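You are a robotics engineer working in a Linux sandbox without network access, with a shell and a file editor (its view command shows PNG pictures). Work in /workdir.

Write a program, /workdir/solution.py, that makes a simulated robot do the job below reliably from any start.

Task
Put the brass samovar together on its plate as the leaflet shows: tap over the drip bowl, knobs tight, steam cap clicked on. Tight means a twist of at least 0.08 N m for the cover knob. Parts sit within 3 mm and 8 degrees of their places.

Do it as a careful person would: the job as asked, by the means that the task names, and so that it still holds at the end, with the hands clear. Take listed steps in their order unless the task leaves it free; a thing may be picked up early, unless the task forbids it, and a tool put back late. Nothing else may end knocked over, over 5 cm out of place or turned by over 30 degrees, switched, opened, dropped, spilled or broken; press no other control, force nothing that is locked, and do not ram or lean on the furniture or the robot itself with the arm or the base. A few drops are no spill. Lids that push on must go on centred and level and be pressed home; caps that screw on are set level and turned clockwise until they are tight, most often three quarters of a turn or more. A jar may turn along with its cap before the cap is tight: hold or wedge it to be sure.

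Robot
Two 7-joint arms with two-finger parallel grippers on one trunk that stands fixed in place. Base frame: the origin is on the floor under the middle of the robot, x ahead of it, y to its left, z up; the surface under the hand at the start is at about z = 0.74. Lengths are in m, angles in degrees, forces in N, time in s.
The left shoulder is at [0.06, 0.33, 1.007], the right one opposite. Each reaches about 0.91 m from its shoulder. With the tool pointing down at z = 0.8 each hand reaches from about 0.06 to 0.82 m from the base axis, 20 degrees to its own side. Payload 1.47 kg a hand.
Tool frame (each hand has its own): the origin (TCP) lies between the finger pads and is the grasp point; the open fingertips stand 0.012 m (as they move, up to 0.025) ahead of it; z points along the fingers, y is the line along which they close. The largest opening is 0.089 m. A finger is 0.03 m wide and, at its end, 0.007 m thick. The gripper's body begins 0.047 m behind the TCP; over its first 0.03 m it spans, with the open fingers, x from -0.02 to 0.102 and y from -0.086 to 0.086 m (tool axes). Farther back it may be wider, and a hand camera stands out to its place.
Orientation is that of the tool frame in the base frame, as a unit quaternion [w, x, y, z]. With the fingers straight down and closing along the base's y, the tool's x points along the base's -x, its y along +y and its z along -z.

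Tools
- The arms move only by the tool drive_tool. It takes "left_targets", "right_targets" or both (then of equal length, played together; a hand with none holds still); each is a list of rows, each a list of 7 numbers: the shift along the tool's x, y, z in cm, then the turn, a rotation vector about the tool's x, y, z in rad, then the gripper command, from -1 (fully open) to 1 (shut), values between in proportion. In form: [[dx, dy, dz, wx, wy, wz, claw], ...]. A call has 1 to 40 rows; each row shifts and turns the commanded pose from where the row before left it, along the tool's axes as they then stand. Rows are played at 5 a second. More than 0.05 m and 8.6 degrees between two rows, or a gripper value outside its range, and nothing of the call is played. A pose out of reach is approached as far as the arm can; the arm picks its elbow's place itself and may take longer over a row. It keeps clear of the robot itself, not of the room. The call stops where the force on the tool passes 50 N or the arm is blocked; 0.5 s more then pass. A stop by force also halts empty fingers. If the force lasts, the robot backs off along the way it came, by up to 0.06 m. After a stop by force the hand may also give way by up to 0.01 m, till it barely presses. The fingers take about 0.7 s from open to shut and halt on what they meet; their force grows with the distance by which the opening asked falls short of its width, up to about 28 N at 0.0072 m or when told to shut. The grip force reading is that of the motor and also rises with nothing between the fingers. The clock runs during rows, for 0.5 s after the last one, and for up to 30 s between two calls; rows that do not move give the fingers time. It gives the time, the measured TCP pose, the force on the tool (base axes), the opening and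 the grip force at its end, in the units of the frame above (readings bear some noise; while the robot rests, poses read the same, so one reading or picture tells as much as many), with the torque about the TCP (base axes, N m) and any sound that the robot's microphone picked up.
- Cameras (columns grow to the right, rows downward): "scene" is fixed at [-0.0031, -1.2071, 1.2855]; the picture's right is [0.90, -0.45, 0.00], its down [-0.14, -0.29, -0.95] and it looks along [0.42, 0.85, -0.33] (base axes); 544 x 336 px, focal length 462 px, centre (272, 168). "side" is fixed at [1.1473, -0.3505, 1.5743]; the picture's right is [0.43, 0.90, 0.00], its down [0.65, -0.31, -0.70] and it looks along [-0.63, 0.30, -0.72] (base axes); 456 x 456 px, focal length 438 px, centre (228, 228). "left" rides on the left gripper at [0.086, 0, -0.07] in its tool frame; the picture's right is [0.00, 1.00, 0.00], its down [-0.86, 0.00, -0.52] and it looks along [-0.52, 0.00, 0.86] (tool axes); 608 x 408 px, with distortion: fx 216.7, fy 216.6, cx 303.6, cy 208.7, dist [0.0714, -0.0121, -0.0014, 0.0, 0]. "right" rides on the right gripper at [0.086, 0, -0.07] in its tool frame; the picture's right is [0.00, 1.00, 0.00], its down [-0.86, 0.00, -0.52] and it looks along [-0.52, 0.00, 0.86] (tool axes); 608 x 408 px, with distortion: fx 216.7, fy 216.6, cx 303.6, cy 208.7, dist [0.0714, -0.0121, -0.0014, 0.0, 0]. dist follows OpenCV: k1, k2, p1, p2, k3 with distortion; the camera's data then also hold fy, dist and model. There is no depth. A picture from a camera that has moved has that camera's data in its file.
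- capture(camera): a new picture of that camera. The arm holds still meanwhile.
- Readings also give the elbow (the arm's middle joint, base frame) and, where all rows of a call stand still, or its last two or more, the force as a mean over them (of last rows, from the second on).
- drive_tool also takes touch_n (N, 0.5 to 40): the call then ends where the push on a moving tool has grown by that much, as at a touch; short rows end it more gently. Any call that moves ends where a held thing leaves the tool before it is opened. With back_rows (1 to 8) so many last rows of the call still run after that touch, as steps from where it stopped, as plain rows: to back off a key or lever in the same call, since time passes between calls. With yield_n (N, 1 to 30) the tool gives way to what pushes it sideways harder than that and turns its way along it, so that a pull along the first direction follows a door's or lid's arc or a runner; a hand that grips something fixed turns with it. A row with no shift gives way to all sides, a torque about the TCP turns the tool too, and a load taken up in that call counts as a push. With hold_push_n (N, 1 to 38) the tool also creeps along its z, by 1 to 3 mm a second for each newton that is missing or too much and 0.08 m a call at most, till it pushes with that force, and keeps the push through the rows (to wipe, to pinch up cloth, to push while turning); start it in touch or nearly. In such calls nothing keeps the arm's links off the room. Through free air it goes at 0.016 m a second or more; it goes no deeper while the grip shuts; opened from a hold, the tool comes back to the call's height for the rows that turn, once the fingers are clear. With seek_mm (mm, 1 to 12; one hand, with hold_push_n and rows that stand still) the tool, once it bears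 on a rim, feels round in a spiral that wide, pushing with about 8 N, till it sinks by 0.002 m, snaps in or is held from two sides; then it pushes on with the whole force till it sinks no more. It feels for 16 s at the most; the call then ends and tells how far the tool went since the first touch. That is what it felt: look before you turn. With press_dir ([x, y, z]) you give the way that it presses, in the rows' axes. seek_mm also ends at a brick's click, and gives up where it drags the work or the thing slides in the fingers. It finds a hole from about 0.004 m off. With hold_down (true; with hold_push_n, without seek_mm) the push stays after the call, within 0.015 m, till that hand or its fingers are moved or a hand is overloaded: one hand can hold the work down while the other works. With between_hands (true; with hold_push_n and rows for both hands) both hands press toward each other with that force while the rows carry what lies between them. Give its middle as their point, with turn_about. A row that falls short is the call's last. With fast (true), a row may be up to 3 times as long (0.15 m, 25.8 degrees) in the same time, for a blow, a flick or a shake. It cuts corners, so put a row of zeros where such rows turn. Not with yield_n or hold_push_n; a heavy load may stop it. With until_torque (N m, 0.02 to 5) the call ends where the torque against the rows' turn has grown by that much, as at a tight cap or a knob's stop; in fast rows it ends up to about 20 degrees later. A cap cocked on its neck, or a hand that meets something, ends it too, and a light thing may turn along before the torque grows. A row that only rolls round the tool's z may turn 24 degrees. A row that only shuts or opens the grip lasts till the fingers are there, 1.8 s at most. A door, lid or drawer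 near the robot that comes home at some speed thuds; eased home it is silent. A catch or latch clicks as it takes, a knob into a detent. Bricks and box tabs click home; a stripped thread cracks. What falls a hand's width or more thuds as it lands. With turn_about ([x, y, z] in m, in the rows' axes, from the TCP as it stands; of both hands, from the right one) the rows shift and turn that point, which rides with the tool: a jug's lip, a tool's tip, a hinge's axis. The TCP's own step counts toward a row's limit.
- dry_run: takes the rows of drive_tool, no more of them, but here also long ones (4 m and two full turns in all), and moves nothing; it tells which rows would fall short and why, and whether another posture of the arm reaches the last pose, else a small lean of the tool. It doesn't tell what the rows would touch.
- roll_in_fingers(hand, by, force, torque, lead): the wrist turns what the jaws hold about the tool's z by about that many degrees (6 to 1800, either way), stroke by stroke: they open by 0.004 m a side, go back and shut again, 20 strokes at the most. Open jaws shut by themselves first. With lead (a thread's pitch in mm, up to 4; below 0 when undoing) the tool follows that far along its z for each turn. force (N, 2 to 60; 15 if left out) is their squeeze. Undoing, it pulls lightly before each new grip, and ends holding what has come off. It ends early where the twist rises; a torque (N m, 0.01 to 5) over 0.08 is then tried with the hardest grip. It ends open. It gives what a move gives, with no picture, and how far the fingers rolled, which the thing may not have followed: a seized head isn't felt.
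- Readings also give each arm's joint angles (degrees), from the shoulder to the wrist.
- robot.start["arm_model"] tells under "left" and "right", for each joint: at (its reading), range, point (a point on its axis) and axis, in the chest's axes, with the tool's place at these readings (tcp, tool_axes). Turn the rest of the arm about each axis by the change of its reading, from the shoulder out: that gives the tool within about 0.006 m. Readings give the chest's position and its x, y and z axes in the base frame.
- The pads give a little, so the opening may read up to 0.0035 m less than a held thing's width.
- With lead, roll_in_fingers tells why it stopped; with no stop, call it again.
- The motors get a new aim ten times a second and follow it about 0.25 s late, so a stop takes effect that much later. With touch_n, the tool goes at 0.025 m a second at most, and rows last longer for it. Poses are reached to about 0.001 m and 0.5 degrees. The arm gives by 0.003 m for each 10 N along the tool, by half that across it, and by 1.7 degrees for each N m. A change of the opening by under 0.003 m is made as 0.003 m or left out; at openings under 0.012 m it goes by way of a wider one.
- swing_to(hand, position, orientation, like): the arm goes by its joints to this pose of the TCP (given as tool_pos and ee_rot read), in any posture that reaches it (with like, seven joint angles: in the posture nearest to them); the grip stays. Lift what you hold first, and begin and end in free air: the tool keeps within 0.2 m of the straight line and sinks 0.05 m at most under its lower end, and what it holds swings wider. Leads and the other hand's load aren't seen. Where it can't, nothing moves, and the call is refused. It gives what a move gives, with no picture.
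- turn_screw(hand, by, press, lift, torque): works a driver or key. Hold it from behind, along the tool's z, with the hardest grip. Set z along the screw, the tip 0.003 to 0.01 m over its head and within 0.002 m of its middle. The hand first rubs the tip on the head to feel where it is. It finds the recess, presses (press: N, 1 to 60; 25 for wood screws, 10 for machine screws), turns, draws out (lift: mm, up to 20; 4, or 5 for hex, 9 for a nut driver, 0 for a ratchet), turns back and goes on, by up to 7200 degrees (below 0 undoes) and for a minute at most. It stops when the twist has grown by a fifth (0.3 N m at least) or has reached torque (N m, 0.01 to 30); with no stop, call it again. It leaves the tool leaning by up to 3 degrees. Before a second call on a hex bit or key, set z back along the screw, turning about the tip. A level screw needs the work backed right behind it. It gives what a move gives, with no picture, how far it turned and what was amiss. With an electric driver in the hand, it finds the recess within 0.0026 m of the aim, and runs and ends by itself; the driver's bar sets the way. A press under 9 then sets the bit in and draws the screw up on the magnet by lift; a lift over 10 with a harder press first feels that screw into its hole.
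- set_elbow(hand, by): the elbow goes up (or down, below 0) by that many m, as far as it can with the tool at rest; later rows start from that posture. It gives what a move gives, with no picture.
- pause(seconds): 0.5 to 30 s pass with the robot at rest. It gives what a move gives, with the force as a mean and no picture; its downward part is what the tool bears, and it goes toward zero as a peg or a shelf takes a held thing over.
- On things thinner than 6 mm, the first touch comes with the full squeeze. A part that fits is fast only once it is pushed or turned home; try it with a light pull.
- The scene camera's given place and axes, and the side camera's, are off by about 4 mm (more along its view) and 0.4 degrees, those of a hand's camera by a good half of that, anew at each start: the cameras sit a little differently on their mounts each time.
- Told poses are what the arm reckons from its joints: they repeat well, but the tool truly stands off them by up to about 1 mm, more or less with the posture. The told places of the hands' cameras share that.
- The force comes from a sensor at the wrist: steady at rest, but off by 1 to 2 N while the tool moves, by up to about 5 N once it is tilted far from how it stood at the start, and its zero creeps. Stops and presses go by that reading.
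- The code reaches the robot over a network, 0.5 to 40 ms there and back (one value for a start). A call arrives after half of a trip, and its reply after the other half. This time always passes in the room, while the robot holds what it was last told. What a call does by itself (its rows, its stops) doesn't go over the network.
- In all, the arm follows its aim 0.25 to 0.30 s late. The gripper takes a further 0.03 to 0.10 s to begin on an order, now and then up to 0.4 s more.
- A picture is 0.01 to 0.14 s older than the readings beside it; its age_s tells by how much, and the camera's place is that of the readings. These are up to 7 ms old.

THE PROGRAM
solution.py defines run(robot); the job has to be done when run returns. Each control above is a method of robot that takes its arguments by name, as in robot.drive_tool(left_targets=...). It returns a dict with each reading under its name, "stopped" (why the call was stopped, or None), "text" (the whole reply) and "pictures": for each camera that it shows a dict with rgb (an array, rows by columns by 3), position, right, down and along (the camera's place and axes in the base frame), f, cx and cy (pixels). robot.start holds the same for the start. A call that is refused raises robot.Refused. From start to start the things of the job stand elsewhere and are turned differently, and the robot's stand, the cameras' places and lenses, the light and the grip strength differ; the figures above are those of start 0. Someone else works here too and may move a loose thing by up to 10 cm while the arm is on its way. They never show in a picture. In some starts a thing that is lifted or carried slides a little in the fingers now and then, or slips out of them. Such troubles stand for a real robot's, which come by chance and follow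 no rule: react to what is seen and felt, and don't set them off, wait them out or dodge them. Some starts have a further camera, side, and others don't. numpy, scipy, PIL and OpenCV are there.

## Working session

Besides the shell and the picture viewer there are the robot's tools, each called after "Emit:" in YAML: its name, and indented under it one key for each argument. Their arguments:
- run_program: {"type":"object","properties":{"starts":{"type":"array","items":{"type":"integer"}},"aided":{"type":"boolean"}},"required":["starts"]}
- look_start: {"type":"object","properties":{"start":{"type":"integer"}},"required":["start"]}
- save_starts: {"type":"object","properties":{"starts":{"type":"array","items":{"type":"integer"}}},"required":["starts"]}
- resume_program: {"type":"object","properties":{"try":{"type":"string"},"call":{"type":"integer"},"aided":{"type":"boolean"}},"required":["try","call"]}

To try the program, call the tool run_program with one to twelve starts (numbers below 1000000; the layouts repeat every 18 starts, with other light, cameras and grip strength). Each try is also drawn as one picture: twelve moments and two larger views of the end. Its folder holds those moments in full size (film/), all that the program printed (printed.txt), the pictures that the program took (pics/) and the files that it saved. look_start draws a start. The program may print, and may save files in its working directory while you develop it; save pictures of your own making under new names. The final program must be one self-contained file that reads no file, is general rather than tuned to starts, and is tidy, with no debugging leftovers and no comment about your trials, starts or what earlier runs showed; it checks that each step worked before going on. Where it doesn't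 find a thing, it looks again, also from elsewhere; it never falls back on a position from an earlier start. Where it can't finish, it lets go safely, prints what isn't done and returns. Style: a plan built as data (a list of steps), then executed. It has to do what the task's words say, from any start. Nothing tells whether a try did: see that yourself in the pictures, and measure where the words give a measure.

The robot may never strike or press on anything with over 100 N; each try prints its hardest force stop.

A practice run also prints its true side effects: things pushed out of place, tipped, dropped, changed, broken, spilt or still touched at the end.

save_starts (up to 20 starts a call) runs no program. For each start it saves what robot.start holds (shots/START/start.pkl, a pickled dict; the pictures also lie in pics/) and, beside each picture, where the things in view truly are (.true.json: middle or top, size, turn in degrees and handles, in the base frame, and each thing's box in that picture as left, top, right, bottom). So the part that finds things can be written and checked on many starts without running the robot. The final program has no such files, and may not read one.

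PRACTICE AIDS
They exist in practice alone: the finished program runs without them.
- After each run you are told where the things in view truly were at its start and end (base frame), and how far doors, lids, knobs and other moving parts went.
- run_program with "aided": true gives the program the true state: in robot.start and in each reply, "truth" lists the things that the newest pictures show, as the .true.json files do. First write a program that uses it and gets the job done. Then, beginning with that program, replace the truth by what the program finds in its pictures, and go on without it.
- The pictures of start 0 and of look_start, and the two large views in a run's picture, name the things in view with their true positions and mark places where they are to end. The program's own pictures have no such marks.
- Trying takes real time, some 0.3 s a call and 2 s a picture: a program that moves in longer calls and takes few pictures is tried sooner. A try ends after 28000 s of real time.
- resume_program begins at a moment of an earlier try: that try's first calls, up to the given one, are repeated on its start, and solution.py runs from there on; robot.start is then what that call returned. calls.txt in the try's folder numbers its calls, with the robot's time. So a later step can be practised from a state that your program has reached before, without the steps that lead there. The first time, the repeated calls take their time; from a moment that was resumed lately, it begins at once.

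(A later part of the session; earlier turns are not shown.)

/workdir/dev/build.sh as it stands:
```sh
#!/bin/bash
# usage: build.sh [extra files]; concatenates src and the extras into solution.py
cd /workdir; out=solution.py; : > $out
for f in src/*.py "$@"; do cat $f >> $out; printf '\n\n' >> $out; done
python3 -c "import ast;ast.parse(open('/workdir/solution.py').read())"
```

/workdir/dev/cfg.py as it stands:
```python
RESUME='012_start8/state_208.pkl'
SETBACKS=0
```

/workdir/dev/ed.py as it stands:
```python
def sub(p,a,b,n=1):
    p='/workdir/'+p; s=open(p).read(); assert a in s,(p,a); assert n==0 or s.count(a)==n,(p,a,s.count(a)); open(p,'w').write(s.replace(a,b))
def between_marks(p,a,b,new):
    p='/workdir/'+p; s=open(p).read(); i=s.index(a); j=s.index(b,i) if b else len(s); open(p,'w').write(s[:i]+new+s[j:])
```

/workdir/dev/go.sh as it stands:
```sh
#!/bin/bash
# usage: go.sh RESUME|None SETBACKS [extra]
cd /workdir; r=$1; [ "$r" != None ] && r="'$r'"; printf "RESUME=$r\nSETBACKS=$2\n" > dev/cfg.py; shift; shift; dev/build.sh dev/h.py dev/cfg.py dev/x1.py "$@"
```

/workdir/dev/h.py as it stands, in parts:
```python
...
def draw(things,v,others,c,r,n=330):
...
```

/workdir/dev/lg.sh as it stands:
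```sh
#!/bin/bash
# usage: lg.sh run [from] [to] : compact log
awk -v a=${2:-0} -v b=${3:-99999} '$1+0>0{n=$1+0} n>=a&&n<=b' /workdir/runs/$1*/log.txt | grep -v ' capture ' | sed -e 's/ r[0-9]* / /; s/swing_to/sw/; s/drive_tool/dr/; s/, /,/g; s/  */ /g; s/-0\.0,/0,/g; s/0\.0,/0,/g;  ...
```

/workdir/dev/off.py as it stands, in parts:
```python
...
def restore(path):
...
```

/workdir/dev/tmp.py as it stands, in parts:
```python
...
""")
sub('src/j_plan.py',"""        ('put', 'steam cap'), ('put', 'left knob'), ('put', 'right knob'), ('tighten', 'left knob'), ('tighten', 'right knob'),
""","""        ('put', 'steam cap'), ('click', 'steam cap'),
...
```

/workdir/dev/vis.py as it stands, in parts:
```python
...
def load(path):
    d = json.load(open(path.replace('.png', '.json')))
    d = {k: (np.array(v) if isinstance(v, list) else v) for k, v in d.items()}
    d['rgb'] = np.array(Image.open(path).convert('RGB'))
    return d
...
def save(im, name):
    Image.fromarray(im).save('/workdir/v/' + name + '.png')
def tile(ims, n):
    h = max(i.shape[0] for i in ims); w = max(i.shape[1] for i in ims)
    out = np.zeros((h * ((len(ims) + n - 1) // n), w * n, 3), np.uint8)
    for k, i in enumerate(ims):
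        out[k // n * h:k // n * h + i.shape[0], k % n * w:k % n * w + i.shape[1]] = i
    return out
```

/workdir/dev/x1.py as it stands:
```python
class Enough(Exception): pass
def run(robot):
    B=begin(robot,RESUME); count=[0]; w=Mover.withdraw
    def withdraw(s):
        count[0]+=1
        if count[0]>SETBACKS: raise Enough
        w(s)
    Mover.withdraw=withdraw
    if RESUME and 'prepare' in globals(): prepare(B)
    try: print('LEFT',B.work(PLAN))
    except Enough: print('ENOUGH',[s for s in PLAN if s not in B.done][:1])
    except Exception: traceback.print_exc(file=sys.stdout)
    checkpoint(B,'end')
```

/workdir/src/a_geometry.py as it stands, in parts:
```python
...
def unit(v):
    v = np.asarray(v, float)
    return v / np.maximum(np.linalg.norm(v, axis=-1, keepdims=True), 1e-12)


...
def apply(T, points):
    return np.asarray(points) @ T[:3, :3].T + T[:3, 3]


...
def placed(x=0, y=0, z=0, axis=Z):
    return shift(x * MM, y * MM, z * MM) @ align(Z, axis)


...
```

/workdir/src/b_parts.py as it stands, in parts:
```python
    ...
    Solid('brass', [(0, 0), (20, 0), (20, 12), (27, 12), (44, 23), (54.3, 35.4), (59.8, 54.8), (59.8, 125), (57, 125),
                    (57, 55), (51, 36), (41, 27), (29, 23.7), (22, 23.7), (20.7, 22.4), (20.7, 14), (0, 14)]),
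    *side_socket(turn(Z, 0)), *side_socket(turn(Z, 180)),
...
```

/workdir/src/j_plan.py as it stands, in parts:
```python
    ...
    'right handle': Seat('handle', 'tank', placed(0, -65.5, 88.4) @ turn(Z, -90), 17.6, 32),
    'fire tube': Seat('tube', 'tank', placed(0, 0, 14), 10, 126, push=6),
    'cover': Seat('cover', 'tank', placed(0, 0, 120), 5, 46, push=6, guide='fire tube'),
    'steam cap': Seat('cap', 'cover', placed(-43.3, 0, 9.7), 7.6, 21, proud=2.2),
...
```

View /workdir/v/a.png

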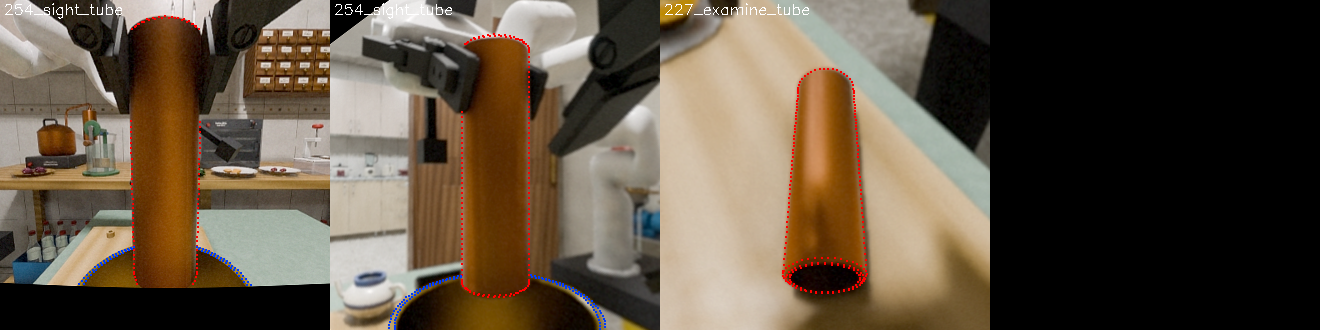

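```bash
cd /workdir/dev; ls ../runs/*/dbg/*tank*.png | tail -12; python3 - <<'E'
from off import *
import glob
fs=sorted(glob.glob('../runs/*/dbg/*_tank.pkl'))
ims=[]
for f in fs:
    try: B,T,V=restore(f[8:])
    except Exception as e: continue
    for v in V:
        d=unit(v.eye[:3,3]-apply(T[0].at,Z*.03)); 
        if d@T[0].at[:3,2]>.86:
            print(f,d@T[0].at[:3,2]); c=apply(T[0].at,Z*.03)
            ims+= [draw([],v,[],c,.07,440),draw(T[:1],v,[],c,.07,440)]
from vis import *
save(tile(ims[:6],3),'a')
E
```

```text
../runs/009_start8/dbg/136_sight_tank.png
../runs/009_start8/dbg/141_sight_tank.png
../runs/009_start8/dbg/146_sight_tank.png
../runs/011_start8/dbg/125_take_tank.png
../runs/011_start8/dbg/134_sight_tank.png
../runs/011_start8/dbg/137_sight_tank.png
../runs/011_start8/dbg/143_check_tank.png
../runs/012_start8/dbg/125_take_tank.png
../runs/012_start8/dbg/134_sight_tank.png
../runs/012_start8/dbg/137_sight_tank.png
../runs/012_start8/dbg/144_check_tank.png
../runs/011_start8/dbg/125_take_tank.pkl 0.9333124714676041
../runs/011_start8/dbg/134_sight_tank.pkl 0.8813033463616046
../runs/011_start8/dbg/137_sight_tank.pkl 0.8908352132307943
../runs/011_start8/dbg/143_check_tank.pkl 0.938490645213472
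../runs/012_start8/dbg/125_take_tank.pkl 0.931736024790103
../runs/012_start8/dbg/134_sight_tank.pkl 0.8955132157524344
../runs/012_start8/dbg/137_sight_tank.pkl 0.8907179457083352
../runs/012_start8/dbg/144_check_tank.pkl 0.9379551007782833
```

View /workdir/v/a.png

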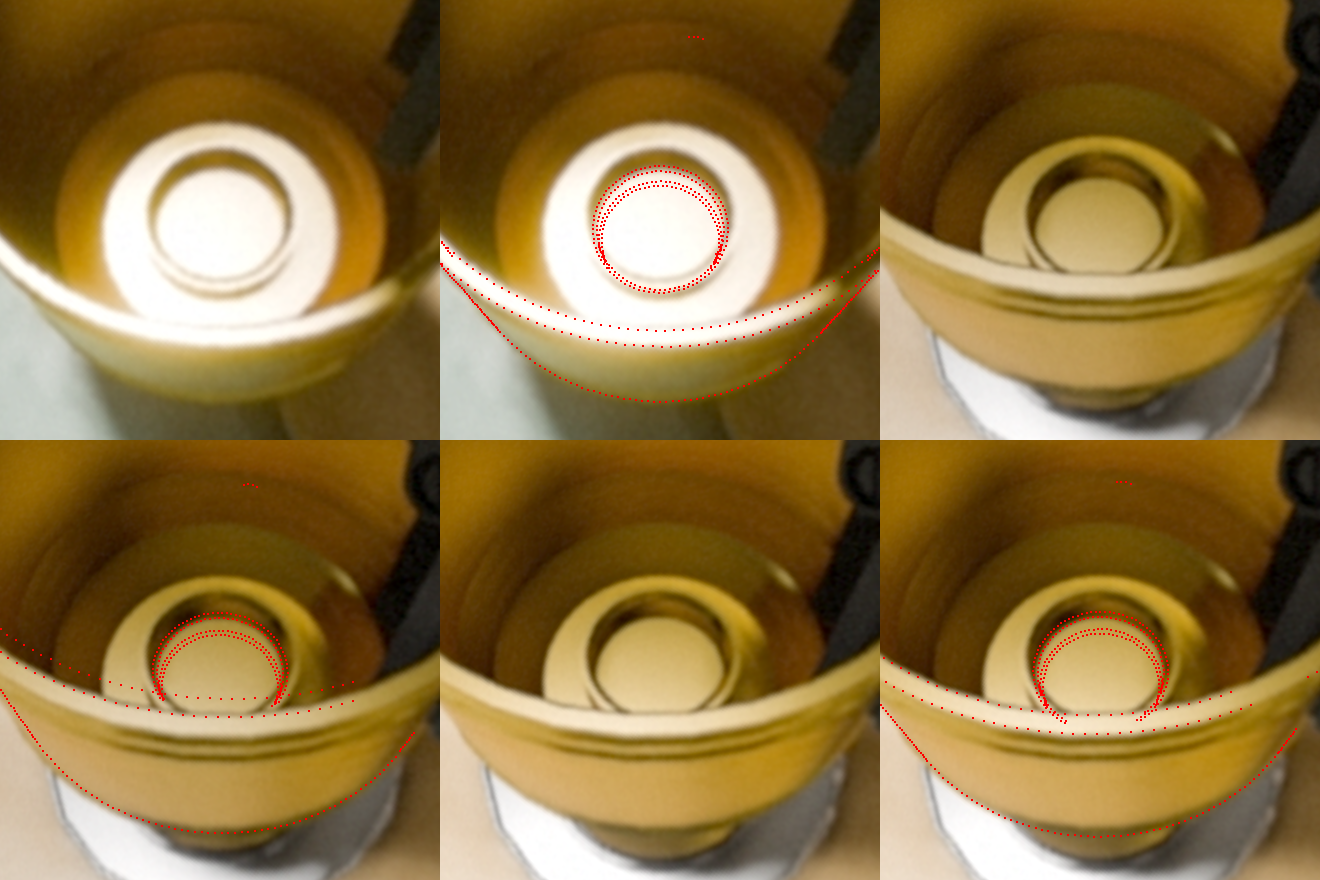

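```bash
cd /workdir/dev; python3 - <<'E'
from ed import *
sub('src/b_parts.py',"""(57, 55), (51, 36), (41, 27), (29, 23.7), (22, 23.7), (20.7, 22.4), (20.7, 14), (0, 14)]),""",
"""(57, 55), (51.5, 36.5), (38, 22), (24, 22), (24, 33.5), (21.9, 33.5), (20.7, 32), (20.7, 22), (0, 22)]),""")
sub('src/j_plan.py',"placed(0, 0, 14), 10, 126, push=6","placed(0, 0, 22), 11.5, 118, push=6")
sub('src/j_plan.py',"5, 46, push=6, guide","5, 54, push=6, guide")
E
python3 - <<'E'
from off import *
import glob
ims=[]
for f in ['011_start8/dbg/125_take_tank.pkl','011_start8/dbg/134_sight_tank.pkl','012_start8/dbg/144_check_tank.pkl']:
    B,T,V=restore(f)
    for v in V:
        d=unit(v.eye[:3,3]-apply(T[0].at,Z*.03)); 
        if d@T[0].at[:3,2]>.86:
            c=apply(T[0].at,Z*.03)
            ims+= [draw(T[:1],v,[],c,.05,440)]
from vis import *
save(tile(ims[:6],3),'a')
E
```

```text
(no output)
```

View /workdir/v/a.png

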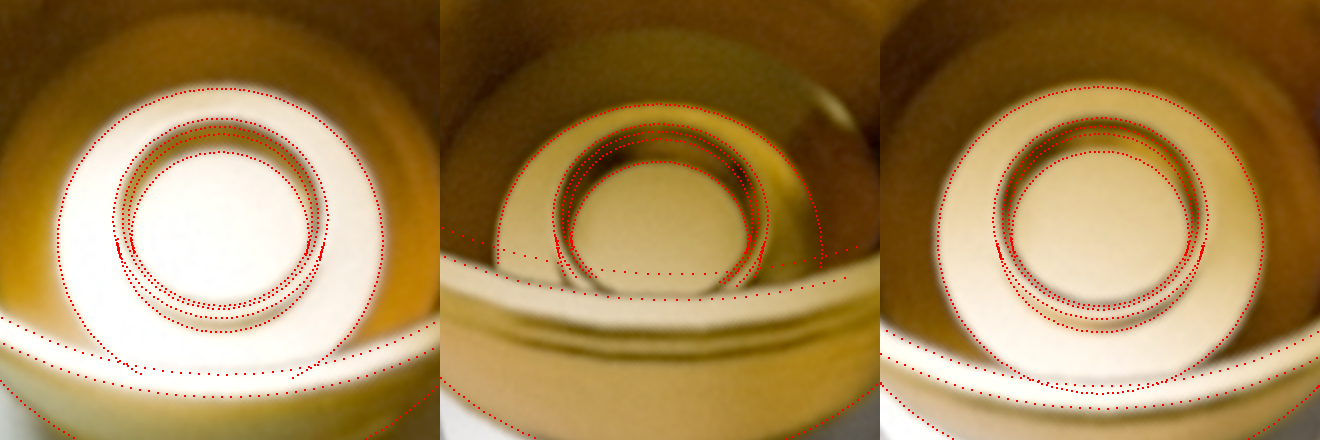

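```bash
cd /workdir/dev; ./go.sh 012_start8/state_208.pkl 0; echo ok
```

```text
ok
```

Emit:
resume_program:
  try: "012_start8"
  call: 208
  aided: true

```text
start 8: the program ran to its end; ended at 532 s after 112 calls; force stops 0; side effects: picnic knob1 is still touched; picture: runs/025_start8/film.png
truly, at the start (base frame, m): keyhole plate middle [0.583, 0.03, 0.757], turned -90.0 degrees; samovar foot middle [0.463, 0.181, 0.777], turned 75.0 degrees; drip bowl middle [0.47, 0.305, 0.769], turned -90.0 degrees; samovar tank middle [0.73, 0.242, 0.814], turned -36.0 degrees; tap lever middle [0.636, 0.436, 0.777], turned 100.0 degrees; fire tube middle [0.629, 0.553, 0.76], turned 0.0 degrees; tank cover middle [0.495, -0.155, 0.763], turned -90.0 degrees; side handle middle [0.484, 0.458, 0.757], turned 22.0 degrees; side handle middle [0.475, -0.386, 0.757], turned 62.0 degrees; chimney crown middle [0.618, -0.154, 0.77], turned 149.0 degrees; little teapot middle [0.653, -0.36, 0.786], turned 143.0 degrees; little teapot top middle [0.801, 0.065, 0.755], turned -108.0 degrees; cover knob middle [0.698, -0.235, 0.762], turned 144.0 degrees; cover knob middle [0.594, -0.227, 0.762], turned 15.0 degrees; steam cap middle [0.463, -0.24, 0.76], turned -2.0 degrees; samovar parts board middle [0.58, 0.03, 0.756], turned -90.0 degrees
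truly, at the end (base frame, m): keyhole plate middle [0.583, 0.03, 0.757], turned -90.0 degrees; samovar foot middle [0.63, 0.03, 0.781], turned 61.0 degrees; drip bowl middle [0.52, 0.03, 0.773], turned -27.0 degrees; samovar tank middle [0.602, 0.03, 0.857], turned -90.0 degrees; tap lever middle [0.54, 0.03, 0.86], turned 90.0 degrees; fire tube middle [0.63, 0.031, 0.887], turned -16.0 degrees; tank cover middle [0.63, 0.031, 0.925], turned -90.0 degrees; side handle middle [0.629, 0.11, 0.899], turned 90.0 degrees; side handle middle [0.63, -0.048, 0.899], turned -90.0 degrees; chimney crown middle [0.618, -0.154, 0.77], turned 149.0 degrees; little teapot middle [0.653, -0.36, 0.786], turned 143.0 degrees; little teapot top middle [0.801, 0.065, 0.755], turned -108.0 degrees; cover knob middle [0.696, -0.232, 0.763], turned 118.0 degrees; cover knob middle [0.597, -0.226, 0.802], turned 27.0 degrees; steam cap middle [0.586, 0.03, 0.936], turned -123.0 degrees; samovar parts board middle [0.58, 0.03, 0.756], turned -90.0 degrees
truly, parts that move: churn crank turns from 0 (shut) to 360 (open) degrees: 0 at the start, 0 to 0 on the way, 0 at the end
[put fire tube 208-253 t437 r145 c10] [put cover 253-276 t475 r225 c9] [put steam cap 276-299 t504 r289 c2] [click steam cap 299-310 t519 r313 c2] [put left knob 310-320 t532 r334 c3] put left knob: no free way to bring the knob 2
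ENOUGH [('put', 'left knob')]
== end at call 320 clock 531.6 real 334
```

```bash
cd /workdir/dev; W=230 ./lg.sh 025 244 | grep -v TEXT
```

```text
 # sight tube 1 [0.65 0.61] true-mine [-0.2 -0.2 0.4] tilt 1/0.5 yaw 74.0/90.1 true-mine [-0.3 -1. -0.3] tilt 0/0.2 yaw 0.0/0.5
245 t421.7 sw left [0.5208,-0.034,1.0225] [44,10,12,114,-76,62,-132] F [0.5,0.1,0.4] M [-0.06,0.08,-0.02] gap 0.0504 0.1 
246 t424.4 sw left [0.468,0.2994,1.1146] [20,-18,5,120,-39,82,-69] F [0.7,0,0.3] M [-0.05,0.11,0.04] gap 0.0504 0.0 
247 t426.3 sw left [0.2799,0.3589,1.1399] [-5,-47,-1,126,-1,101,-6] F [0.7,-0.4,0.2] M [0.04,0.12,-0.02] gap 0.0504 0.1 
248 t427.1 dr right 1x[-0.17,0,0.14,0,0,0.0] c1.00 [0.6302,0.0217,1.0594] F [0.9,-0.4,-1.6] M [0.02,0.06,0.11] gap 0.0383 28.2 
249 t432.4 dr right 31x[10.64,0.01,6.17,0,0,-0.0] c1.00 {'touch_n': 3} [0.6303,0.0221,0.9527] F [0.9,-0.9,-1.3] M [-0.08,0.08,0.12] gap 0.0383 28.1 stopped in row 24 (right hand): the force on the tool changed by as much as was as
250 t435.1 dr right 9x[1.39,0.02,0.81,0,0,0.0] c1.00 {'touch_n': 6} [0.63,0.0223,0.9416] F [0.3,-0.2,-0.2] M [0,0.03,0.07] gap 0.0383 28.0 stopped in row 9 (right hand): the force on the tool changed by as much as was asked 
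 # lower True [-0.2 0.3 -0. ]
251 t436.0 dr right 1x[0,0,0,0,0,-0.0] c-0.12 [0.63,0.0223,0.9416] F [0.8,-0.2,-0.4] M [0.05,0.07,0.1] gap 0.05 0.1 
252 t437.4 dr right 4x[0,0,-5.0,0,0,-0.0] c-0.12 [0.63,-0.0205,0.9663] F [0.8,0.4,-0.5] M [0.01,0.06,0.1] gap 0.05 0.0 
 # sits tube 1 [1. 0.68] true-mine [-0.1 -0.5 -0.5] tilt 0/0.1 yaw 74.0/0.5
 # off [-0.3 0.3 0.7] 0.2 0.0
== put cover
254 t441.7 sw right [0.2799,-0.36,1.1398] [-5,-46,-2,126,-1,101,-6] F [0,0.2,-0.3] M [-0.05,0.01,0.0] gap 0.05 0.1 
255 t443.6 sw left [0.48,0.2044,1.064] [26,-9,3,114,-24,77,2] F [0.4,0.1,0.3] M [-0.06,0.07,0.0] gap 0.0504 0.0 
256 t445.0 sw left [0.421,-0.1462,0.8653] [58,28,6,102,-48,54,10] F [0,0.1,-0.3] M [-0.05,0,-0.03] gap 0.0504 0.1 
 # examine cover 1 [1. 0.78] true-mine [ 0.5 -0.1 -0.3] tilt 0/0.3 yaw 0.0/0.6
 # plan cover 1 seat 2808 left 2.4
258 t447.9 dr left 1x[0,0,0,0,0,-0.0] c-0.34 [0.4204,-0.1464,0.8662] F [0.4,-0.5,0.4] M [0.01,0.09,0.03] gap 0.0592 0.1 
259 t450.2 sw left [0.4857,-0.1473,0.8359] [43,34,6,95,-7,41,9] F [0.3,-0.1,0.1] M [-0.01,0.06,-0.02] gap 0.0592 0.0 
 # near cover 1 left (0,0,18) lean 10 in part 10
261 t451.3 dr left 2x[0.05,-0.03,2.96,0,0,-0.0] c-0.34 [0.4898,-0.1508,0.8074] F [0,-0.1,0.3] M [0,0,-0.02] gap 0.0592 0.0 
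262 t452.9 dr left 5x[0,0,2.05,0,0,0.0] c-0.34 {'touch_n': 4} [0.4921,-0.1528,0.7862] F [0.3,0,0.3] M [-0.02,0.06,-0.01] gap 0.0592 0.1 
263 t454.3 dr left 1x[0,0,0,0,0,0.0] c1.00 [0.4926,-0.1531,0.7877] F [0.6,-0.6,2.5] M [0.12,-0.05,-0.03] gap 0.0484 28.0 
264 t455.9 dr left 5x[0.68,-0.02,-3.94,0,0,0.0] c1.00 [0.4924,-0.1534,0.8267] F [0.3,-0.3,-1.7] M [0.02,0.06,-0.02] gap 0.0484 28.0 
265 t458.1 sw left [0.5648,-0.0779,1.1664] [23,16,17,74,3,64,-19] F [0.4,-0.3,-1.5] M [0.03,0.09,-0.02] gap 0.0484 28.5 
266 t459.9 sw left [0.6269,0.0307,1.0079] [21,26,8,79,-1,66,-17] F [0.4,-0.1,-1.6] M [0.01,0.09,-0.01] gap 0.0484 27.8 
267 t464.9 sw right [0.4714,0.0079,1.0614] [59,9,7,116,-81,86,69] F [-0.5,-1.3,-0.4] M [-0.02,-0.08,0.22] gap 0.05 0.1 
268 t466.2 sw right [0.4832,0.0821,0.997] [62,28,8,101,-81,89,73] F [-0.6,-0.9,-0.1] M [-0.01,-0.03,0.17] gap 0.05 0.0 
 # sight cover 1 [0.63 0.4 ] true-mine [-0.2 -0.6 -0.2] tilt 0/0.5 yaw 0.0/0.0 true-mine [-0.2 -0.4 0.2] tilt 0/0.0 yaw 74.0/0.5
271 t468.7 dr left 1x[-0.11,0.02,0.02,0,0,-0.0] c1.00 [0.6273,0.0338,1.0041] F [0.4,-0.2,-1.4] M [0.02,0.08,-0.01] gap 0.0484 28.2 
272 t472.8 dr left 17x[-1.07,0.03,5.8,0,0,-0.0] c1.00 {'touch_n': 3} [0.6275,0.0337,0.9494] F [0.8,-0.2,-1.4] M [0.01,0.1,-0.01] gap 0.0484 27.5 stopped in row 17 (left hand): the force on the tool changed by as much as was asked 
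 # lower True [ 0.5 -0.4 -1. ]
273 t473.7 dr left 1x[0,0,0,0,0,0.0] c-0.34 [0.6275,0.0337,0.9495] F [0.4,-0.2,0.1] M [0.01,0.08,0.0] gap 0.0589 0.1 
274 t475.1 dr left 4x[0,0,-5.0,0,0,0.0] c-0.34 [0.6208,0.0402,0.9987] F [0.6,-0.3,-0.6] M [0.02,0.08,-0.01] gap 0.0589 0.1 
 # sits cover 1 [1. 0.61] true-mine [-0.9 -0.2 -0.4] tilt 0/0.4 yaw 0.0/-0.1
 # off [ 0.8 -0.1 -0.9] 0.1 -0.6
== put steam cap
277 t477.0 sw right [0.4719,0.0067,1.0602] [59,9,7,117,-81,86,69] F [-0.1,-0.9,-0.3] M [-0.02,-0.04,0.14] gap 0.05 0.0 
278 t479.3 sw right [0.2799,-0.3598,1.1392] [-5,-47,-1,126,-1,100,-6] F [0,-0.2,0.0] M [0,0,0.0] gap 0.05 0.0 
279 t480.6 sw left [0.6061,0.0471,1.089] [20,20,8,74,0,76,-17] F [0.2,-0.7,-0.3] M [0.08,0.04,-0.01] gap 0.0589 0.1 
280 t482.0 sw left [0.4557,-0.1861,0.8222] [36,47,9,78,32,62,-10] F [0.2,-0.4,-0.1] M [0.05,0.02,-0.04] gap 0.0589 0.1 
 # examine cap 1 [1. 0.71] true-mine [ 0.1 -0.2 -0.1] tilt 90/90.0 yaw 79.0/-175.4
 # plan cap 1 seat 24 left 9.3
282 t483.5 dr left 1x[0,0,0,0,0,0.0] c0.44 [0.4557,-0.1862,0.8224] F [0.6,-0.3,0.0] M [0.04,0.09,-0.05] gap 0.0248 0.0 
283 t484.9 sw left [0.4663,-0.2311,0.8315] [51,55,5,57,-4,68,-45] F [0.5,0.1,-0.3] M [-0.02,0.07,-0.02] gap 0.0248 0.1 
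 # near cap 1 left (0,0,10) lean 0 in part 90
285 t486.0 dr left 2x[0,-0.02,2.9,0,0,0.01] c0.44 [0.4664,-0.2318,0.8032] F [0.6,-0.1,0.0] M [-0.01,0.1,0.0] gap 0.0248 0.1 
286 t487.5 dr left 5x[0,0,2.1,0,0,-0.0] c0.44 {'touch_n': 4} [0.4664,-0.2318,0.7828] F [0.4,-0.2,0.3] M [0.01,0.08,0.0] gap 0.0248 0.0 
287 t488.4 dr left 1x[0,0,0,0,0,-0.0] c1.00 [0.4664,-0.2317,0.7816] F [0.3,-0.2,0.0] M [0.04,0.04,0.0] gap 0.0167 28.0 
288 t490.0 dr left 5x[0,0,-4.0,0,0,-0.0] c1.00 [0.4666,-0.2317,0.8216] F [0.5,-0.4,-0.2] M [0.03,0.08,-0.02] gap 0.0167 28.1 
289 t492.3 sw left [0.544,-0.0125,0.9676] [59,43,2,88,-80,102,-48] F [0.1,0.1,0.2] M [-0.07,0.03,-0.03] gap 0.0167 27.8 
290 t493.2 sw left [0.5725,0.0165,0.9641] [56,42,0,91,-82,98,-47] F [0.8,0,0.1] M [-0.05,0.01,0.06] gap 0.0167 27.8 
291 t497.1 sw right [0.6335,0.0006,0.997] [16,28,12,79,14,61,-143] F [0.7,0.1,-0.1] M [-0.04,0.1,0.04] gap 0.05 0.1 
 # sight cap 1 [0.66 0.58] true-mine [-0.9 -1. -0.2] tilt 0/0.1 yaw -33.0/45.1 true-mine [-0.6 -0.6 -1.4] tilt 0/0.1 yaw 0.0/0.2
294 t498.5 dr left 1x[0.02,0,-0.11,0,0,-0.0] c1.00 [0.5713,0.0152,0.9641] F [0.6,0.3,0.1] M [-0.06,0.03,0.01] gap 0.0167 28.0 
295 t501.3 dr left 10x[2.38,0,0.01,0,0,0.0] c1.00 {'touch_n': 3} [0.5714,0.0155,0.9437] F [0.7,-0.1,1.1] M [-0.04,0.01,0.07] gap 0.0167 27.9 stopped in row 10 (left hand): the force on the tool changed by as much as was asked 
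 # lower True [-0.3 0.1 0.6]
296 t502.2 dr left 1x[0,0,0,0,0,-0.0] c0.44 [0.5714,0.0155,0.9436] F [0.9,0.2,0.2] M [-0.05,0.02,0.05] gap 0.0248 0.1 {'heard': 'snap'}
297 t503.5 dr left 4x[0,0,-5.0,0,0,-0.0] c0.44 [0.5367,-0.0203,0.9444] F [0.7,0.4,-0.1] M [-0.02,-0.01,0.01] gap 0.0248 0.1 
 # sits cap 1 [1. 0.65] true-mine [-0.9 -1.3 0.4] tilt 0/0.3 yaw -33.0/0.2
 # off [-0.4 -0.1 -1.6] 0.4 0.0
== click steam cap
300 t506.5 sw left [0.4496,-0.004,0.9444] [48,25,16,99,-55,92,-53] F [1.0,0.4,0.0] M [-0.04,0.07,0.04] gap 0.0248 0.1 
301 t508.7 sw left [0.2797,0.3602,1.1401] [-5,-47,-2,126,-1,101,-6] F [0.8,-0.1,0.0] M [-0.01,0.11,0.0] gap 0.0248 0.0 
302 t509.8 dr right 1x[0,0,0,0,0,0.0] c1.00 [0.6334,0.0003,0.9972] F [0.8,0.3,-0.1] M [-0.06,0.11,0.05] gap 0.0 21.2 
303 t512.5 sw right [0.5834,0.0182,1.0217] [26,25,7,77,4,71,-44] F [0.6,0.2,-0.1] M [-0.06,0.09,0.02] gap 0.0 21.1 
 # near cap 1 right (0,0,21) lean 10 in part 10
304 t513.6 dr right 3x[0,0,3.65,0,0,0.0] c1.00 [0.5848,0.0251,0.9867] F [0.3,0.7,-0.2] M [-0.13,0.05,0.01] gap 0.0 21.1 
305 t514.7 dr right 3x[0,0,1.35,0,0,-0.0] c1.00 {'touch_n': 4} [0.5855,0.027,0.9725] F [0.4,0.7,0.1] M [-0.13,0.06,0.01] gap 0.0 20.9 
306 t515.5 dr right 1x[-0.01,0,0.06,0,0,-0.0] c1.00 [0.5856,0.0271,0.9725] F [0.3,0.4,0.1] M [-0.09,0.05,0.01] gap 0.0 21.3 
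307 t516.2 dr right 1x[0,0,0,0,0,-0.0] c1.00 [0.5856,0.027,0.9726] F [0.4,0.4,-0.1] M [-0.09,0.06,0.02] gap 0.0 20.9 
308 t517.5 dr right 4x[0,0,-5.0,0,0,-0.0] c1.00 [0.5833,0.0183,1.0215] F [0.3,0.4,-0.2] M [-0.08,0.06,0.02] gap 0.0 20.6 
309 t518.7 dr right 1x[0,0,0,0,0,-0.0] c0.33 [0.5833,0.0183,1.0215] F [0.3,0.2,-0.3] M [-0.06,0.05,0.03] gap 0.0301 0.0 
 # sits cap 1 [1. 0.7] true-mine [-0.8 -1.3 -1.2] tilt 0/0.0 yaw -33.0/0.2
 # off [-0.5 -0.1 2.1] 0.1 0.0
== put left knob
311 t522.2 sw right [0.5753,-0.2338,0.9394] [16,26,3,87,-17,86,-38] F [-0.4,0.4,-0.1] M [-0.08,-0.05,0.04] gap 0.0301 0.1 
312 t523.9 sw right [0.5914,-0.2325,0.8499] [15,34,3,89,-18,76,-35] F [-0.5,0.7,-0.1] M [-0.13,-0.06,0.05] gap 0.0301 0.0 
 # examine knob 2 [1. 0.76] true-mine [-0.5 -0.7 0.8] tilt 90/90.0 yaw 117.0/7.6
 # plan knob 2 seat 122 right 7.0
314 t525.3 dr right 1x[0,0,0,0,0,-0.0] c0.35 [0.5915,-0.2323,0.8499] F [-0.6,0.3,-0.4] M [-0.09,-0.06,0.05] gap 0.0301 0.1 
315 t526.6 sw right [0.5805,-0.1909,0.8283] [18,24,7,112,-44,52,-62] F [-0.6,0.1,-0.4] M [-0.06,-0.07,0.05] gap 0.0301 0.0 
 # near knob 2 right (0,0,21) lean 30 in part 60
317 t527.6 dr right 2x[0,0,2.7,0,0,-0.0] c0.35 [0.5869,-0.2036,0.8052] F [-0.4,0.3,0.2] M [-0.05,-0.04,0.03] gap 0.0301 0.0 
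318 t529.1 dr right 5x[0,0,2.3,0,0,0.0] c0.35 {'touch_n': 4} [0.5919,-0.2132,0.7853] F [-0.3,0.1,-0.3] M [-0.07,-0.05,0.03] gap 0.0301 0.0 
319 t530.1 dr right 1x[0,0,0,0,0,0.0] c1.00 [0.5919,-0.2132,0.7853] F [-0.4,-0.1,-0.1] M [-0.03,-0.05,0.04] gap 0.0209 27.6 
320 t531.6 dr right 5x[-2.0,0,-3.46,0,0,0.0] c1.00 [0.5917,-0.2136,0.8251] F [-0.4,-0.1,-0.3] M [-0.03,-0.05,0.04] gap 0.0209 28.2 
 # SETBACK no free way to bring the knob 2
== end
```

```bash
cd /workdir/dev; grep -l snap ../runs/*/log.txt; for r in 016 017 018; do echo "--- $r"; W=260 ./lg.sh $r | grep -n -B12 -A6 snap | cut -c1-260 | tail -32; done; grep -n "29[5-7]" ../runs/025*/calls.txt | head
```

```text
../runs/016_start8/log.txt
../runs/018_start8/log.txt
../runs/025_start8/log.txt
--- 016
4-244 t423.5 sw right [0.5668,0.0374,0.9593] [52,29,5,112,-107,80,142] F [-0.6,-1.3,-0.6] M [-0.05,-0.07,0.22] gap 0.0167 28.2 
5-== brought
6-246 t426.7 sw left [0.6664,0.3704,1.3898] [-2,-9,-3,98,-70,14,89] F [0.2,-0.1,0.4] M [-0.05,0.06,-0.01] gap 0.058 0.1 
7-247 t429.8 sw left [0.5626,0.0329,1.0426] [25,31,6,60,1,96,30] F [0.6,0.1,0.1] M [-0.03,0.11,0.0] gap 0.058 0.1 
8-249 t431.7 dr right 4x[-0.61,0.02,-0.03,0,0,0.01] c1.00 [0.5664,0.0373,0.9529] F [-0.2,-1.0,-0.1] M [-0.03,0,0.16] gap 0.0167 27.8 
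9-250 t433.7 dr right 7x[-1.36,0,-0.01,0,0,-0.0] c1.00 {'touch_n': 3} [0.5663,0.0377,0.9449] F [-0.3,-1.2,0.7] M [-0.03,-0.02,0.21] gap 0.0167 27.7 stopped in row 7 (right hand): the force on the tool changed by as much as was asked 
10- TEXT []
11-== down
12-251 t434.4 dr right 1x[-0.1,0,0,0,0,-0.0] c1.00 [0.5663,0.0377,0.9448] F [-0.6,-1.3,2.2] M [-0.04,-0.02,0.19] gap 0.0167 27.8 
13-252 t435.1 dr right 1x[-0.1,0,0,0,0,-0.0] c1.00 [0.5663,0.0378,0.9447] F [-1.0,-1.6,3.7] M [-0.07,-0.1,0.19] gap 0.0167 27.8 
14-253 t435.9 dr right 1x[-0.1,0,0,0,0,-0.0] c1.00 [0.5664,0.0379,0.9446] F [-1.4,-1.9,5.2] M [-0.08,-0.1,0.17] gap 0.0167 28.0 
15-255 t436.7 dr right 1x[-0.37,0.04,-0.03,0,-0.01,-0.0] c1.00 [0.5663,0.0378,0.9444] F [-1.7,-1.2,9.7] M [-0.1,-0.21,0.17] gap 0.0167 27.8 
16:256 t437.4 dr right 1x[-0.45,0.03,-0.02,0,-0.01,-0.0] c1.00 [0.5661,0.0378,0.9432] F [-2.6,-2.6,14.3] M [-0.25,-0.35,0.14] gap 0.0167 28.2 {'heard': 'snap'}
17-257 t438.3 dr right 1x[-0.43,0.03,0,0,-0.01,-0.0] c1.00 [0.567,0.0374,0.94] F [-3.0,-2.2,15.7] M [-0.19,-0.3,0.08] gap 0.0167 27.8 
18-259 t439.1 dr right 1x[-0.1,0,0,0,0,-0.0] c1.00 [0.5667,0.0374,0.9397] F [-2.0,-1.8,16.7] M [-0.19,-0.3,0.1] gap 0.0167 27.9 
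19-260 t439.8 dr right 1x[-0.1,0,0,0,0,-0.0] c1.00 [0.5672,0.0375,0.9395] F [-3.9,-3.0,19.1] M [-0.24,-0.25,0.12] gap 0.0167 28.1 
20-== end
--- 017
--- 018
1-251 t431.2 dr right 6x[0,0,0,0,0,0] c1.00 {'hold_push_n': 8,'press_dir': [-0.9999799874721575,0.0035342124169730482,-0.005247284800284946]} [0.5664,0.0379,0.9445] F [-1.1,-1.1,7.1] M [-0.08,-0.16,0.14] gap 0.0167 27.8 
2:252 t432.9 dr right 6x[0,0,0,0,0,0] c1.00 {'hold_push_n': 11,'press_dir': [-0.9999799874721575,0.0035342124169730482,-0.005247284800284946]} [0.5666,0.0381,0.9432] F [-3.9,-3.0,10.7] M [-0.19,-0.24,0.07] gap 0.0167 28.1 {'heard': 'snap'}
3-253 t434.4 pause right {'seconds': 1} [0.5666,0.0381,0.9432] F [-2.1,-1.7,9.8] M [-0.18,-0.28,0.12] gap 0.0167 28.2 
4-254 t435.2 dr right 1x[0.2,0,0,0,0,0.0] c1.00 [0.5665,0.0379,0.9432] F [-0.9,-1.2,7.0] M [-0.14,-0.18,0.15] gap 0.0167 28.3 
5-255 t435.9 dr right 1x[0.2,0,0,0,0,0.0] c1.00 [0.5665,0.0377,0.9432] F [0.3,-0.4,4.0] M [-0.08,-0.17,0.16] gap 0.0167 28.4 
6-256 t436.6 dr right 1x[0.2,0,0,0,0,0.0] c1.00 [0.5666,0.0378,0.9433] F [-0.4,-0.8,2.5] M [-0.07,-0.11,0.17] gap 0.0167 27.8 
7-257 t438.1 dr right 1x[0.2,0,0,0,0,0.0] c1.00 [0.5665,0.0377,0.945] F [0,-1.4,-1.8] M [-0.03,0.08,0.2] gap 0.0167 27.9 
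8-258 t439.8 dr right 1x[0,0,0,0,0,0.0] c0.44 [0.5665,0.0376,0.945] F [-0.2,-1.2,0.2] M [-0.03,0.02,0.19] gap 0.0248 0.0 
172:172 295.7 s swing_to
173:173 295.8 s capture
174:174 297.2 s drive_tool
295:295 501.3 s drive_tool
296:296 502.2 s drive_tool
297:297 503.5 s drive_tool
```

```bash
cd /workdir/runs; ls 025*/pics | tail -8; ls 018*/pics | tail; cat 018*/printed.txt | tail -5; cat 016*/printed.txt | tail -12; ls 018*/; python3 - <<'E'
import pickle,numpy as np
np.set_printoptions(precision=4,suppress=True)
for f in ['025_start8/state_299.pkl','025_start8/state_310.pkl','025_start8/state_320.pkl']:
    S=pickle.load(open(f,'rb')); print(f,[ (t['name'],t['centre'],t.get('size')) for t in S['readings'].get('truth',[]) if t['name'] in('steam cap','tank cover','samovar tank','fire tube')]); print({k:v[:3,3] for k,v in S['things'].items() if k in('cap 1','cover 1','tank 1','tube 1')})
E
```

```text
337_right.json
337_right.png
348_right.json
348_right.png
351_right.json
351_right.png
355_right.json
355_right.png
    ~~~~~~~~^^^^^^^^^^^^^^^^^^^^^^^^^^^^^^
  File "solution.py", line 1368, in move
    raise Setback(f'the {self.side} hand did not get where it was sent')
<run_path>.Setback: the right hand did not get where it was sent
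== end at call 259 clock 441.2 real 34
1 [0.0003 0.0001 0.0022] [-1.  -1.6  3.7] [-0.07 -0.1   0.19] []
2 [0.0004 0.0002 0.0021] [-1.4 -1.9  5.2] [-0.08 -0.1   0.17] []
     press cap 1 true-mine [-1.  -1.2 -0.3] tilt 1/0.7 yaw 268.0/164.9
     press cover 1 true-mine [ 0.  -0.2 -0.9] tilt 0/0.3 yaw 0.0/0.4
3 [0.0003 0.0002 0.0019] [-1.7 -1.2  9.7] [-0.1  -0.21  0.17] []
4 [0.0002 0.0003 0.0008] [-2.6 -2.6 14.3] [-0.25 -0.35  0.14] ['heard: snap']
5 [ 0.0009 -0.0003 -0.0026] [-3.  -2.2 15.7] [-0.19 -0.3   0.08] []
     press cap 1 true-mine [-1.5  0.3  2.5] tilt 0/0.4 yaw 270.0/164.9
     press cover 1 true-mine [ 0.  -0.2 -0.9] tilt 0/0.3 yaw 0.0/0.4
6 [ 0.0007 -0.0002 -0.0028] [-2.  -1.8 16.7] [-0.19 -0.3   0.1 ] []
7 [ 0.0011 -0.0002 -0.003 ] [-3.9 -3.  19.1] [-0.24 -0.25  0.12] []
== end at call 260 clock 439.8 real 66
calls.txt
film
film.png
log.txt
printed.txt
solution.py
state_259.pkl
025_start8/state_299.pkl [('samovar tank', [0.602, 0.03, 0.857], [0.142, 0.176, 0.125]), ('fire tube', [0.63, 0.031, 0.887], [0.04, 0.04, 0.14]), ('tank cover', [0.63, 0.031, 0.925], [0.122, 0.122, 0.023]), ('steam cap', [0.586, 0.03, 0.936], [0.017, 0.017, 0.021])]
{'tank 1': array([0.6305, 0.0315, 0.7948]), 'tube 1': array([0.6302, 0.0314, 0.8168]), 'cover 1': array([0.6306, 0.0316, 0.9149]), 'cap 1': array([0.5869, 0.0313, 0.9267])}
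025_start8/state_310.pkl [('samovar tank', [0.602, 0.03, 0.857], [0.142, 0.176, 0.125]), ('fire tube', [0.63, 0.031, 0.887], [0.04, 0.04, 0.14]), ('tank cover', [0.63, 0.031, 0.925], [0.122, 0.122, 0.023]), ('steam cap', [0.586, 0.03, 0.936], [0.017, 0.017, 0.021])]
{'tank 1': array([0.6305, 0.0315, 0.7948]), 'tube 1': array([0.6302, 0.0314, 0.8168]), 'cover 1': array([0.6306, 0.0316, 0.9149]), 'cap 1': array([0.5868, 0.0313, 0.9245])}
025_start8/state_320.pkl [('samovar tank', [0.602, 0.03, 0.857], [0.142, 0.176, 0.125]), ('fire tube', [0.63, 0.031, 0.887], [0.04, 0.04, 0.14]), ('tank cover', [0.63, 0.031, 0.925], [0.122, 0.122, 0.023]), ('steam cap', [0.586, 0.03, 0.936], [0.017, 0.017, 0.021])]
{'tank 1': array([0.6305, 0.0315, 0.7948]), 'tube 1': array([0.6302, 0.0314, 0.8168]), 'cover 1': array([0.6306, 0.0316, 0.9149]), 'cap 1': array([0.5868, 0.0313, 0.9245])}ls: cannot access '018*/pics': No such file or directory
```

```bash
cd /workdir/runs; python3 - <<'E'
import pickle,numpy as np,glob
np.set_printoptions(precision=4,suppress=True)
for f in sorted(glob.glob('01[4-9]*/state_*.pkl')+glob.glob('02[0-2]*/state_*.pkl')+glob.glob('01[4-9]*/dbg/*.pkl')+glob.glob('025*/dbg/29*.pkl')+glob.glob('025*/dbg/3*.pkl')):
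    try: S=pickle.load(open(f,'rb'))
    except Exception as e: continue
    if isinstance(S,tuple): S=S[0]
    print(f,[ (t['name'],t['centre']) for t in S['readings'].get('truth',[]) if t['name'] in('steam cap','tank cover')],S['things']['cap 1'][:3,3])
E
cat 025*/calls.txt | sed -n 290,300p; ls 025*/film
```

```text
014_start8/dbg/214_take_cover.pkl [('tank cover', [0.495, -0.155, 0.763]), ('steam cap', [0.465, -0.24, 0.76])] [ 0.4625 -0.2493  0.7601]
014_start8/dbg/224_sight_cover.pkl [('tank cover', [0.629, 0.03, 0.965]), ('steam cap', [0.465, -0.24, 0.76])] [ 0.4625 -0.2493  0.7601]
014_start8/dbg/231_check_cover.pkl [('tank cover', [0.631, 0.032, 0.925]), ('steam cap', [0.465, -0.24, 0.76])] [ 0.4625 -0.2493  0.7601]
014_start8/dbg/237_take_cap.pkl [('tank cover', [0.631, 0.032, 0.925]), ('steam cap', [0.465, -0.24, 0.76])] [ 0.4634 -0.2499  0.7602]
014_start8/state_208.pkl [('tank cover', [0.495, -0.155, 0.763]), ('steam cap', [0.465, -0.24, 0.76])] [ 0.4625 -0.2493  0.7601]
014_start8/state_231.pkl [('tank cover', [0.631, 0.032, 0.925]), ('steam cap', [0.465, -0.24, 0.76])] [ 0.4625 -0.2493  0.7601]
014_start8/state_241.pkl [('tank cover', [0.631, 0.032, 0.925]), ('steam cap', [0.465, -0.24, 0.8])] [ 0.4634 -0.2503  0.7998]
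015_start8/dbg/248_sight_cap.pkl [('tank cover', [0.631, 0.032, 0.925]), ('steam cap', [0.587, 0.031, 0.95])] [0.585  0.0323 0.9419]
015_start8/dbg/254_press_cap.pkl [('tank cover', [0.63, 0.032, 0.926]), ('steam cap', [0.59, 0.031, 0.941])] [0.5882 0.0319 0.9335]
015_start8/dbg/258_press_cap.pkl [('tank cover', [0.627, 0.033, 0.926]), ('steam cap', [0.589, 0.031, 0.938])] [0.5879 0.0322 0.9284]
015_start8/dbg/262_press_cap.pkl [('tank cover', [0.628, 0.033, 0.926]), ('steam cap', [0.589, 0.031, 0.937])] [0.5884 0.0323 0.9273]
015_start8/dbg/266_press_cap.pkl [('tank cover', [0.628, 0.032, 0.926]), ('steam cap', [0.589, 0.031, 0.936])] [0.5885 0.0319 0.9268]
015_start8/state_244.pkl [('tank cover', [0.631, 0.032, 0.925]), ('steam cap', [0.587, 0.032, 0.95])] [0.5873 0.0324 0.9398]
015_start8/state_250.pkl [('tank cover', [0.631, 0.032, 0.925]), ('steam cap', [0.59, 0.03, 0.942])] [0.5879 0.0314 0.9345]
015_start8/state_266.pkl [('tank cover', [0.628, 0.032, 0.926]), ('steam cap', [0.589, 0.031, 0.936])] [0.5885 0.0319 0.9268]
016_start8/dbg/248_sight_cap.pkl [('tank cover', [0.631, 0.032, 0.925]), ('steam cap', [0.587, 0.031, 0.95])] [0.5879 0.0316 0.9398]
016_start8/dbg/254_press_cap.pkl [('tank cover', [0.631, 0.032, 0.925]), ('steam cap', [0.587, 0.031, 0.936])] [0.5881 0.0322 0.9258]
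016_start8/dbg/258_press_cap.pkl [('tank cover', [0.631, 0.032, 0.925]), ('steam cap', [0.587, 0.032, 0.934])] [0.5886 0.0317 0.921 ]
016_start8/state_244.pkl [('tank cover', [0.631, 0.032, 0.925]), ('steam cap', [0.588, 0.031, 0.95])] [0.588  0.0318 0.9398]
016_start8/state_250.pkl [('tank cover', [0.631, 0.032, 0.925]), ('steam cap', [0.587, 0.031, 0.936])] [0.5879 0.032  0.926 ]
016_start8/state_260.pkl [('tank cover', [0.631, 0.032, 0.925]), ('steam cap', [0.587, 0.032, 0.934])] [0.5888 0.0318 0.9206]
017_start8/state_263.pkl [('tank cover', [0.57, 0.05, 0.923]), ('steam cap', [0.527, 0.049, 0.91])] [0.5887 0.0319 0.9205]
018_start8/state_259.pkl [('tank cover', [0.631, 0.032, 0.925]), ('steam cap', [0.587, 0.031, 0.935])] [0.5881 0.0321 0.926 ]
019_start8/dbg/267_take_knob.pkl [('tank cover', [0.631, 0.032, 0.925]), ('steam cap', [0.587, 0.031, 0.935])] [0.5877 0.0319 0.9236]
019_start8/dbg/276_sight_knob.pkl [('tank cover', [0.631, 0.032, 0.925]), ('steam cap', [0.587, 0.031, 0.935])] [0.5877 0.0319 0.9236]
019_start8/dbg/285_check_knob.pkl [('tank cover', [0.631, 0.031, 0.925]), ('steam cap', [0.587, 0.031, 0.935])] [0.5877 0.0319 0.9236]
019_start8/state_259.pkl [('tank cover', [0.631, 0.032, 0.925]), ('steam cap', [0.587, 0.031, 0.935])] [0.5877 0.0319 0.9236]
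019_start8/state_279.pkl [('tank cover', [0.631, 0.031, 0.925]), ('steam cap', [0.587, 0.031, 0.935])] [0.5877 0.0319 0.9236]
019_start8/state_282.pkl [('tank cover', [0.631, 0.031, 0.925]), ('steam cap', [0.587, 0.031, 0.935])] [0.5877 0.0319 0.9236]
019_start8/state_285.pkl [('tank cover', [0.631, 0.031, 0.925]), ('steam cap', [0.587, 0.031, 0.935])] [0.5877 0.0319 0.9236]
020_start8/state_290.pkl [('tank cover', [0.631, 0.031, 0.925]), ('steam cap', [0.587, 0.031, 0.935])] [0.5877 0.0319 0.9236]
020_start8/state_298.pkl [('tank cover', [0.629, 0.032, 0.925]), ('steam cap', [0.586, 0.033, 0.935])] [0.5877 0.0319 0.9236]
020_start8/state_300.pkl [('tank cover', [0.629, 0.033, 0.925]), ('steam cap', [0.585, 0.032, 0.935])] [0.5877 0.0319 0.9236]
021_start8/state_303.pkl [('tank cover', [0.629, 0.033, 0.925]), ('steam cap', [0.585, 0.032, 0.935])] [0.5877 0.0319 0.9236]
021_start8/state_308.pkl [('tank cover', [0.629, 0.032, 0.925]), ('steam cap', [0.585, 0.032, 0.935])] [0.5877 0.0319 0.9236]
021_start8/state_313.pkl [('tank cover', [0.629, 0.032, 0.925]), ('steam cap', [0.585, 0.032, 0.935])] [0.5877 0.0319 0.9236]
021_start8/state_315.pkl [('tank cover', [0.631, 0.031, 0.925]), ('steam cap', [0.587, 0.028, 0.935])] [0.5877 0.0319 0.9236]
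021_start8/state_326.pkl [('tank cover', [0.626, 0.03, 0.926]), ('steam cap', [0.583, 0.036, 0.934])] [0.5877 0.0319 0.9236]
022_start8/state_350.pkl [('tank cover', [0.627, 0.03, 0.925]), ('steam cap', [0.583, 0.035, 0.935])] [0.5877 0.0319 0.9236]
025_start8/dbg/293_sight_cap.pkl [('tank cover', [0.63, 0.031, 0.925]), ('steam cap', [0.587, 0.031, 0.956])] [0.5879 0.032  0.9457]
025_start8/dbg/299_sits_cap.pkl [('tank cover', [0.63, 0.031, 0.925]), ('steam cap', [0.586, 0.03, 0.936])] [0.5869 0.0313 0.9251]
025_start8/dbg/310_sits_cap.pkl [('tank cover', [0.63, 0.031, 0.925]), ('steam cap', [0.586, 0.03, 0.936])] [0.5868 0.0313 0.9267]
025_start8/dbg/313_examine_knob.pkl [('tank cover', [0.63, 0.031, 0.925]), ('steam cap', [0.586, 0.03, 0.936])] [0.5868 0.0313 0.9245]
290 493.2 s swing_to
291 497.1 s swing_to
292 497.1 s capture
293 497.1 s capture
294 498.5 s drive_tool
295 501.3 s drive_tool
296 502.2 s drive_tool
297 503.5 s drive_tool
298 503.5 s capture
299 503.6 s capture
300 506.5 s swing_to
00_362s.png
01_382s.png
02_382s.png
03_402s.png
04_424s.png
05_448s.png
06_448s.png
07_473s.png
08_499s.png
09_525s.png
10_525s.png
11_532s.png
```

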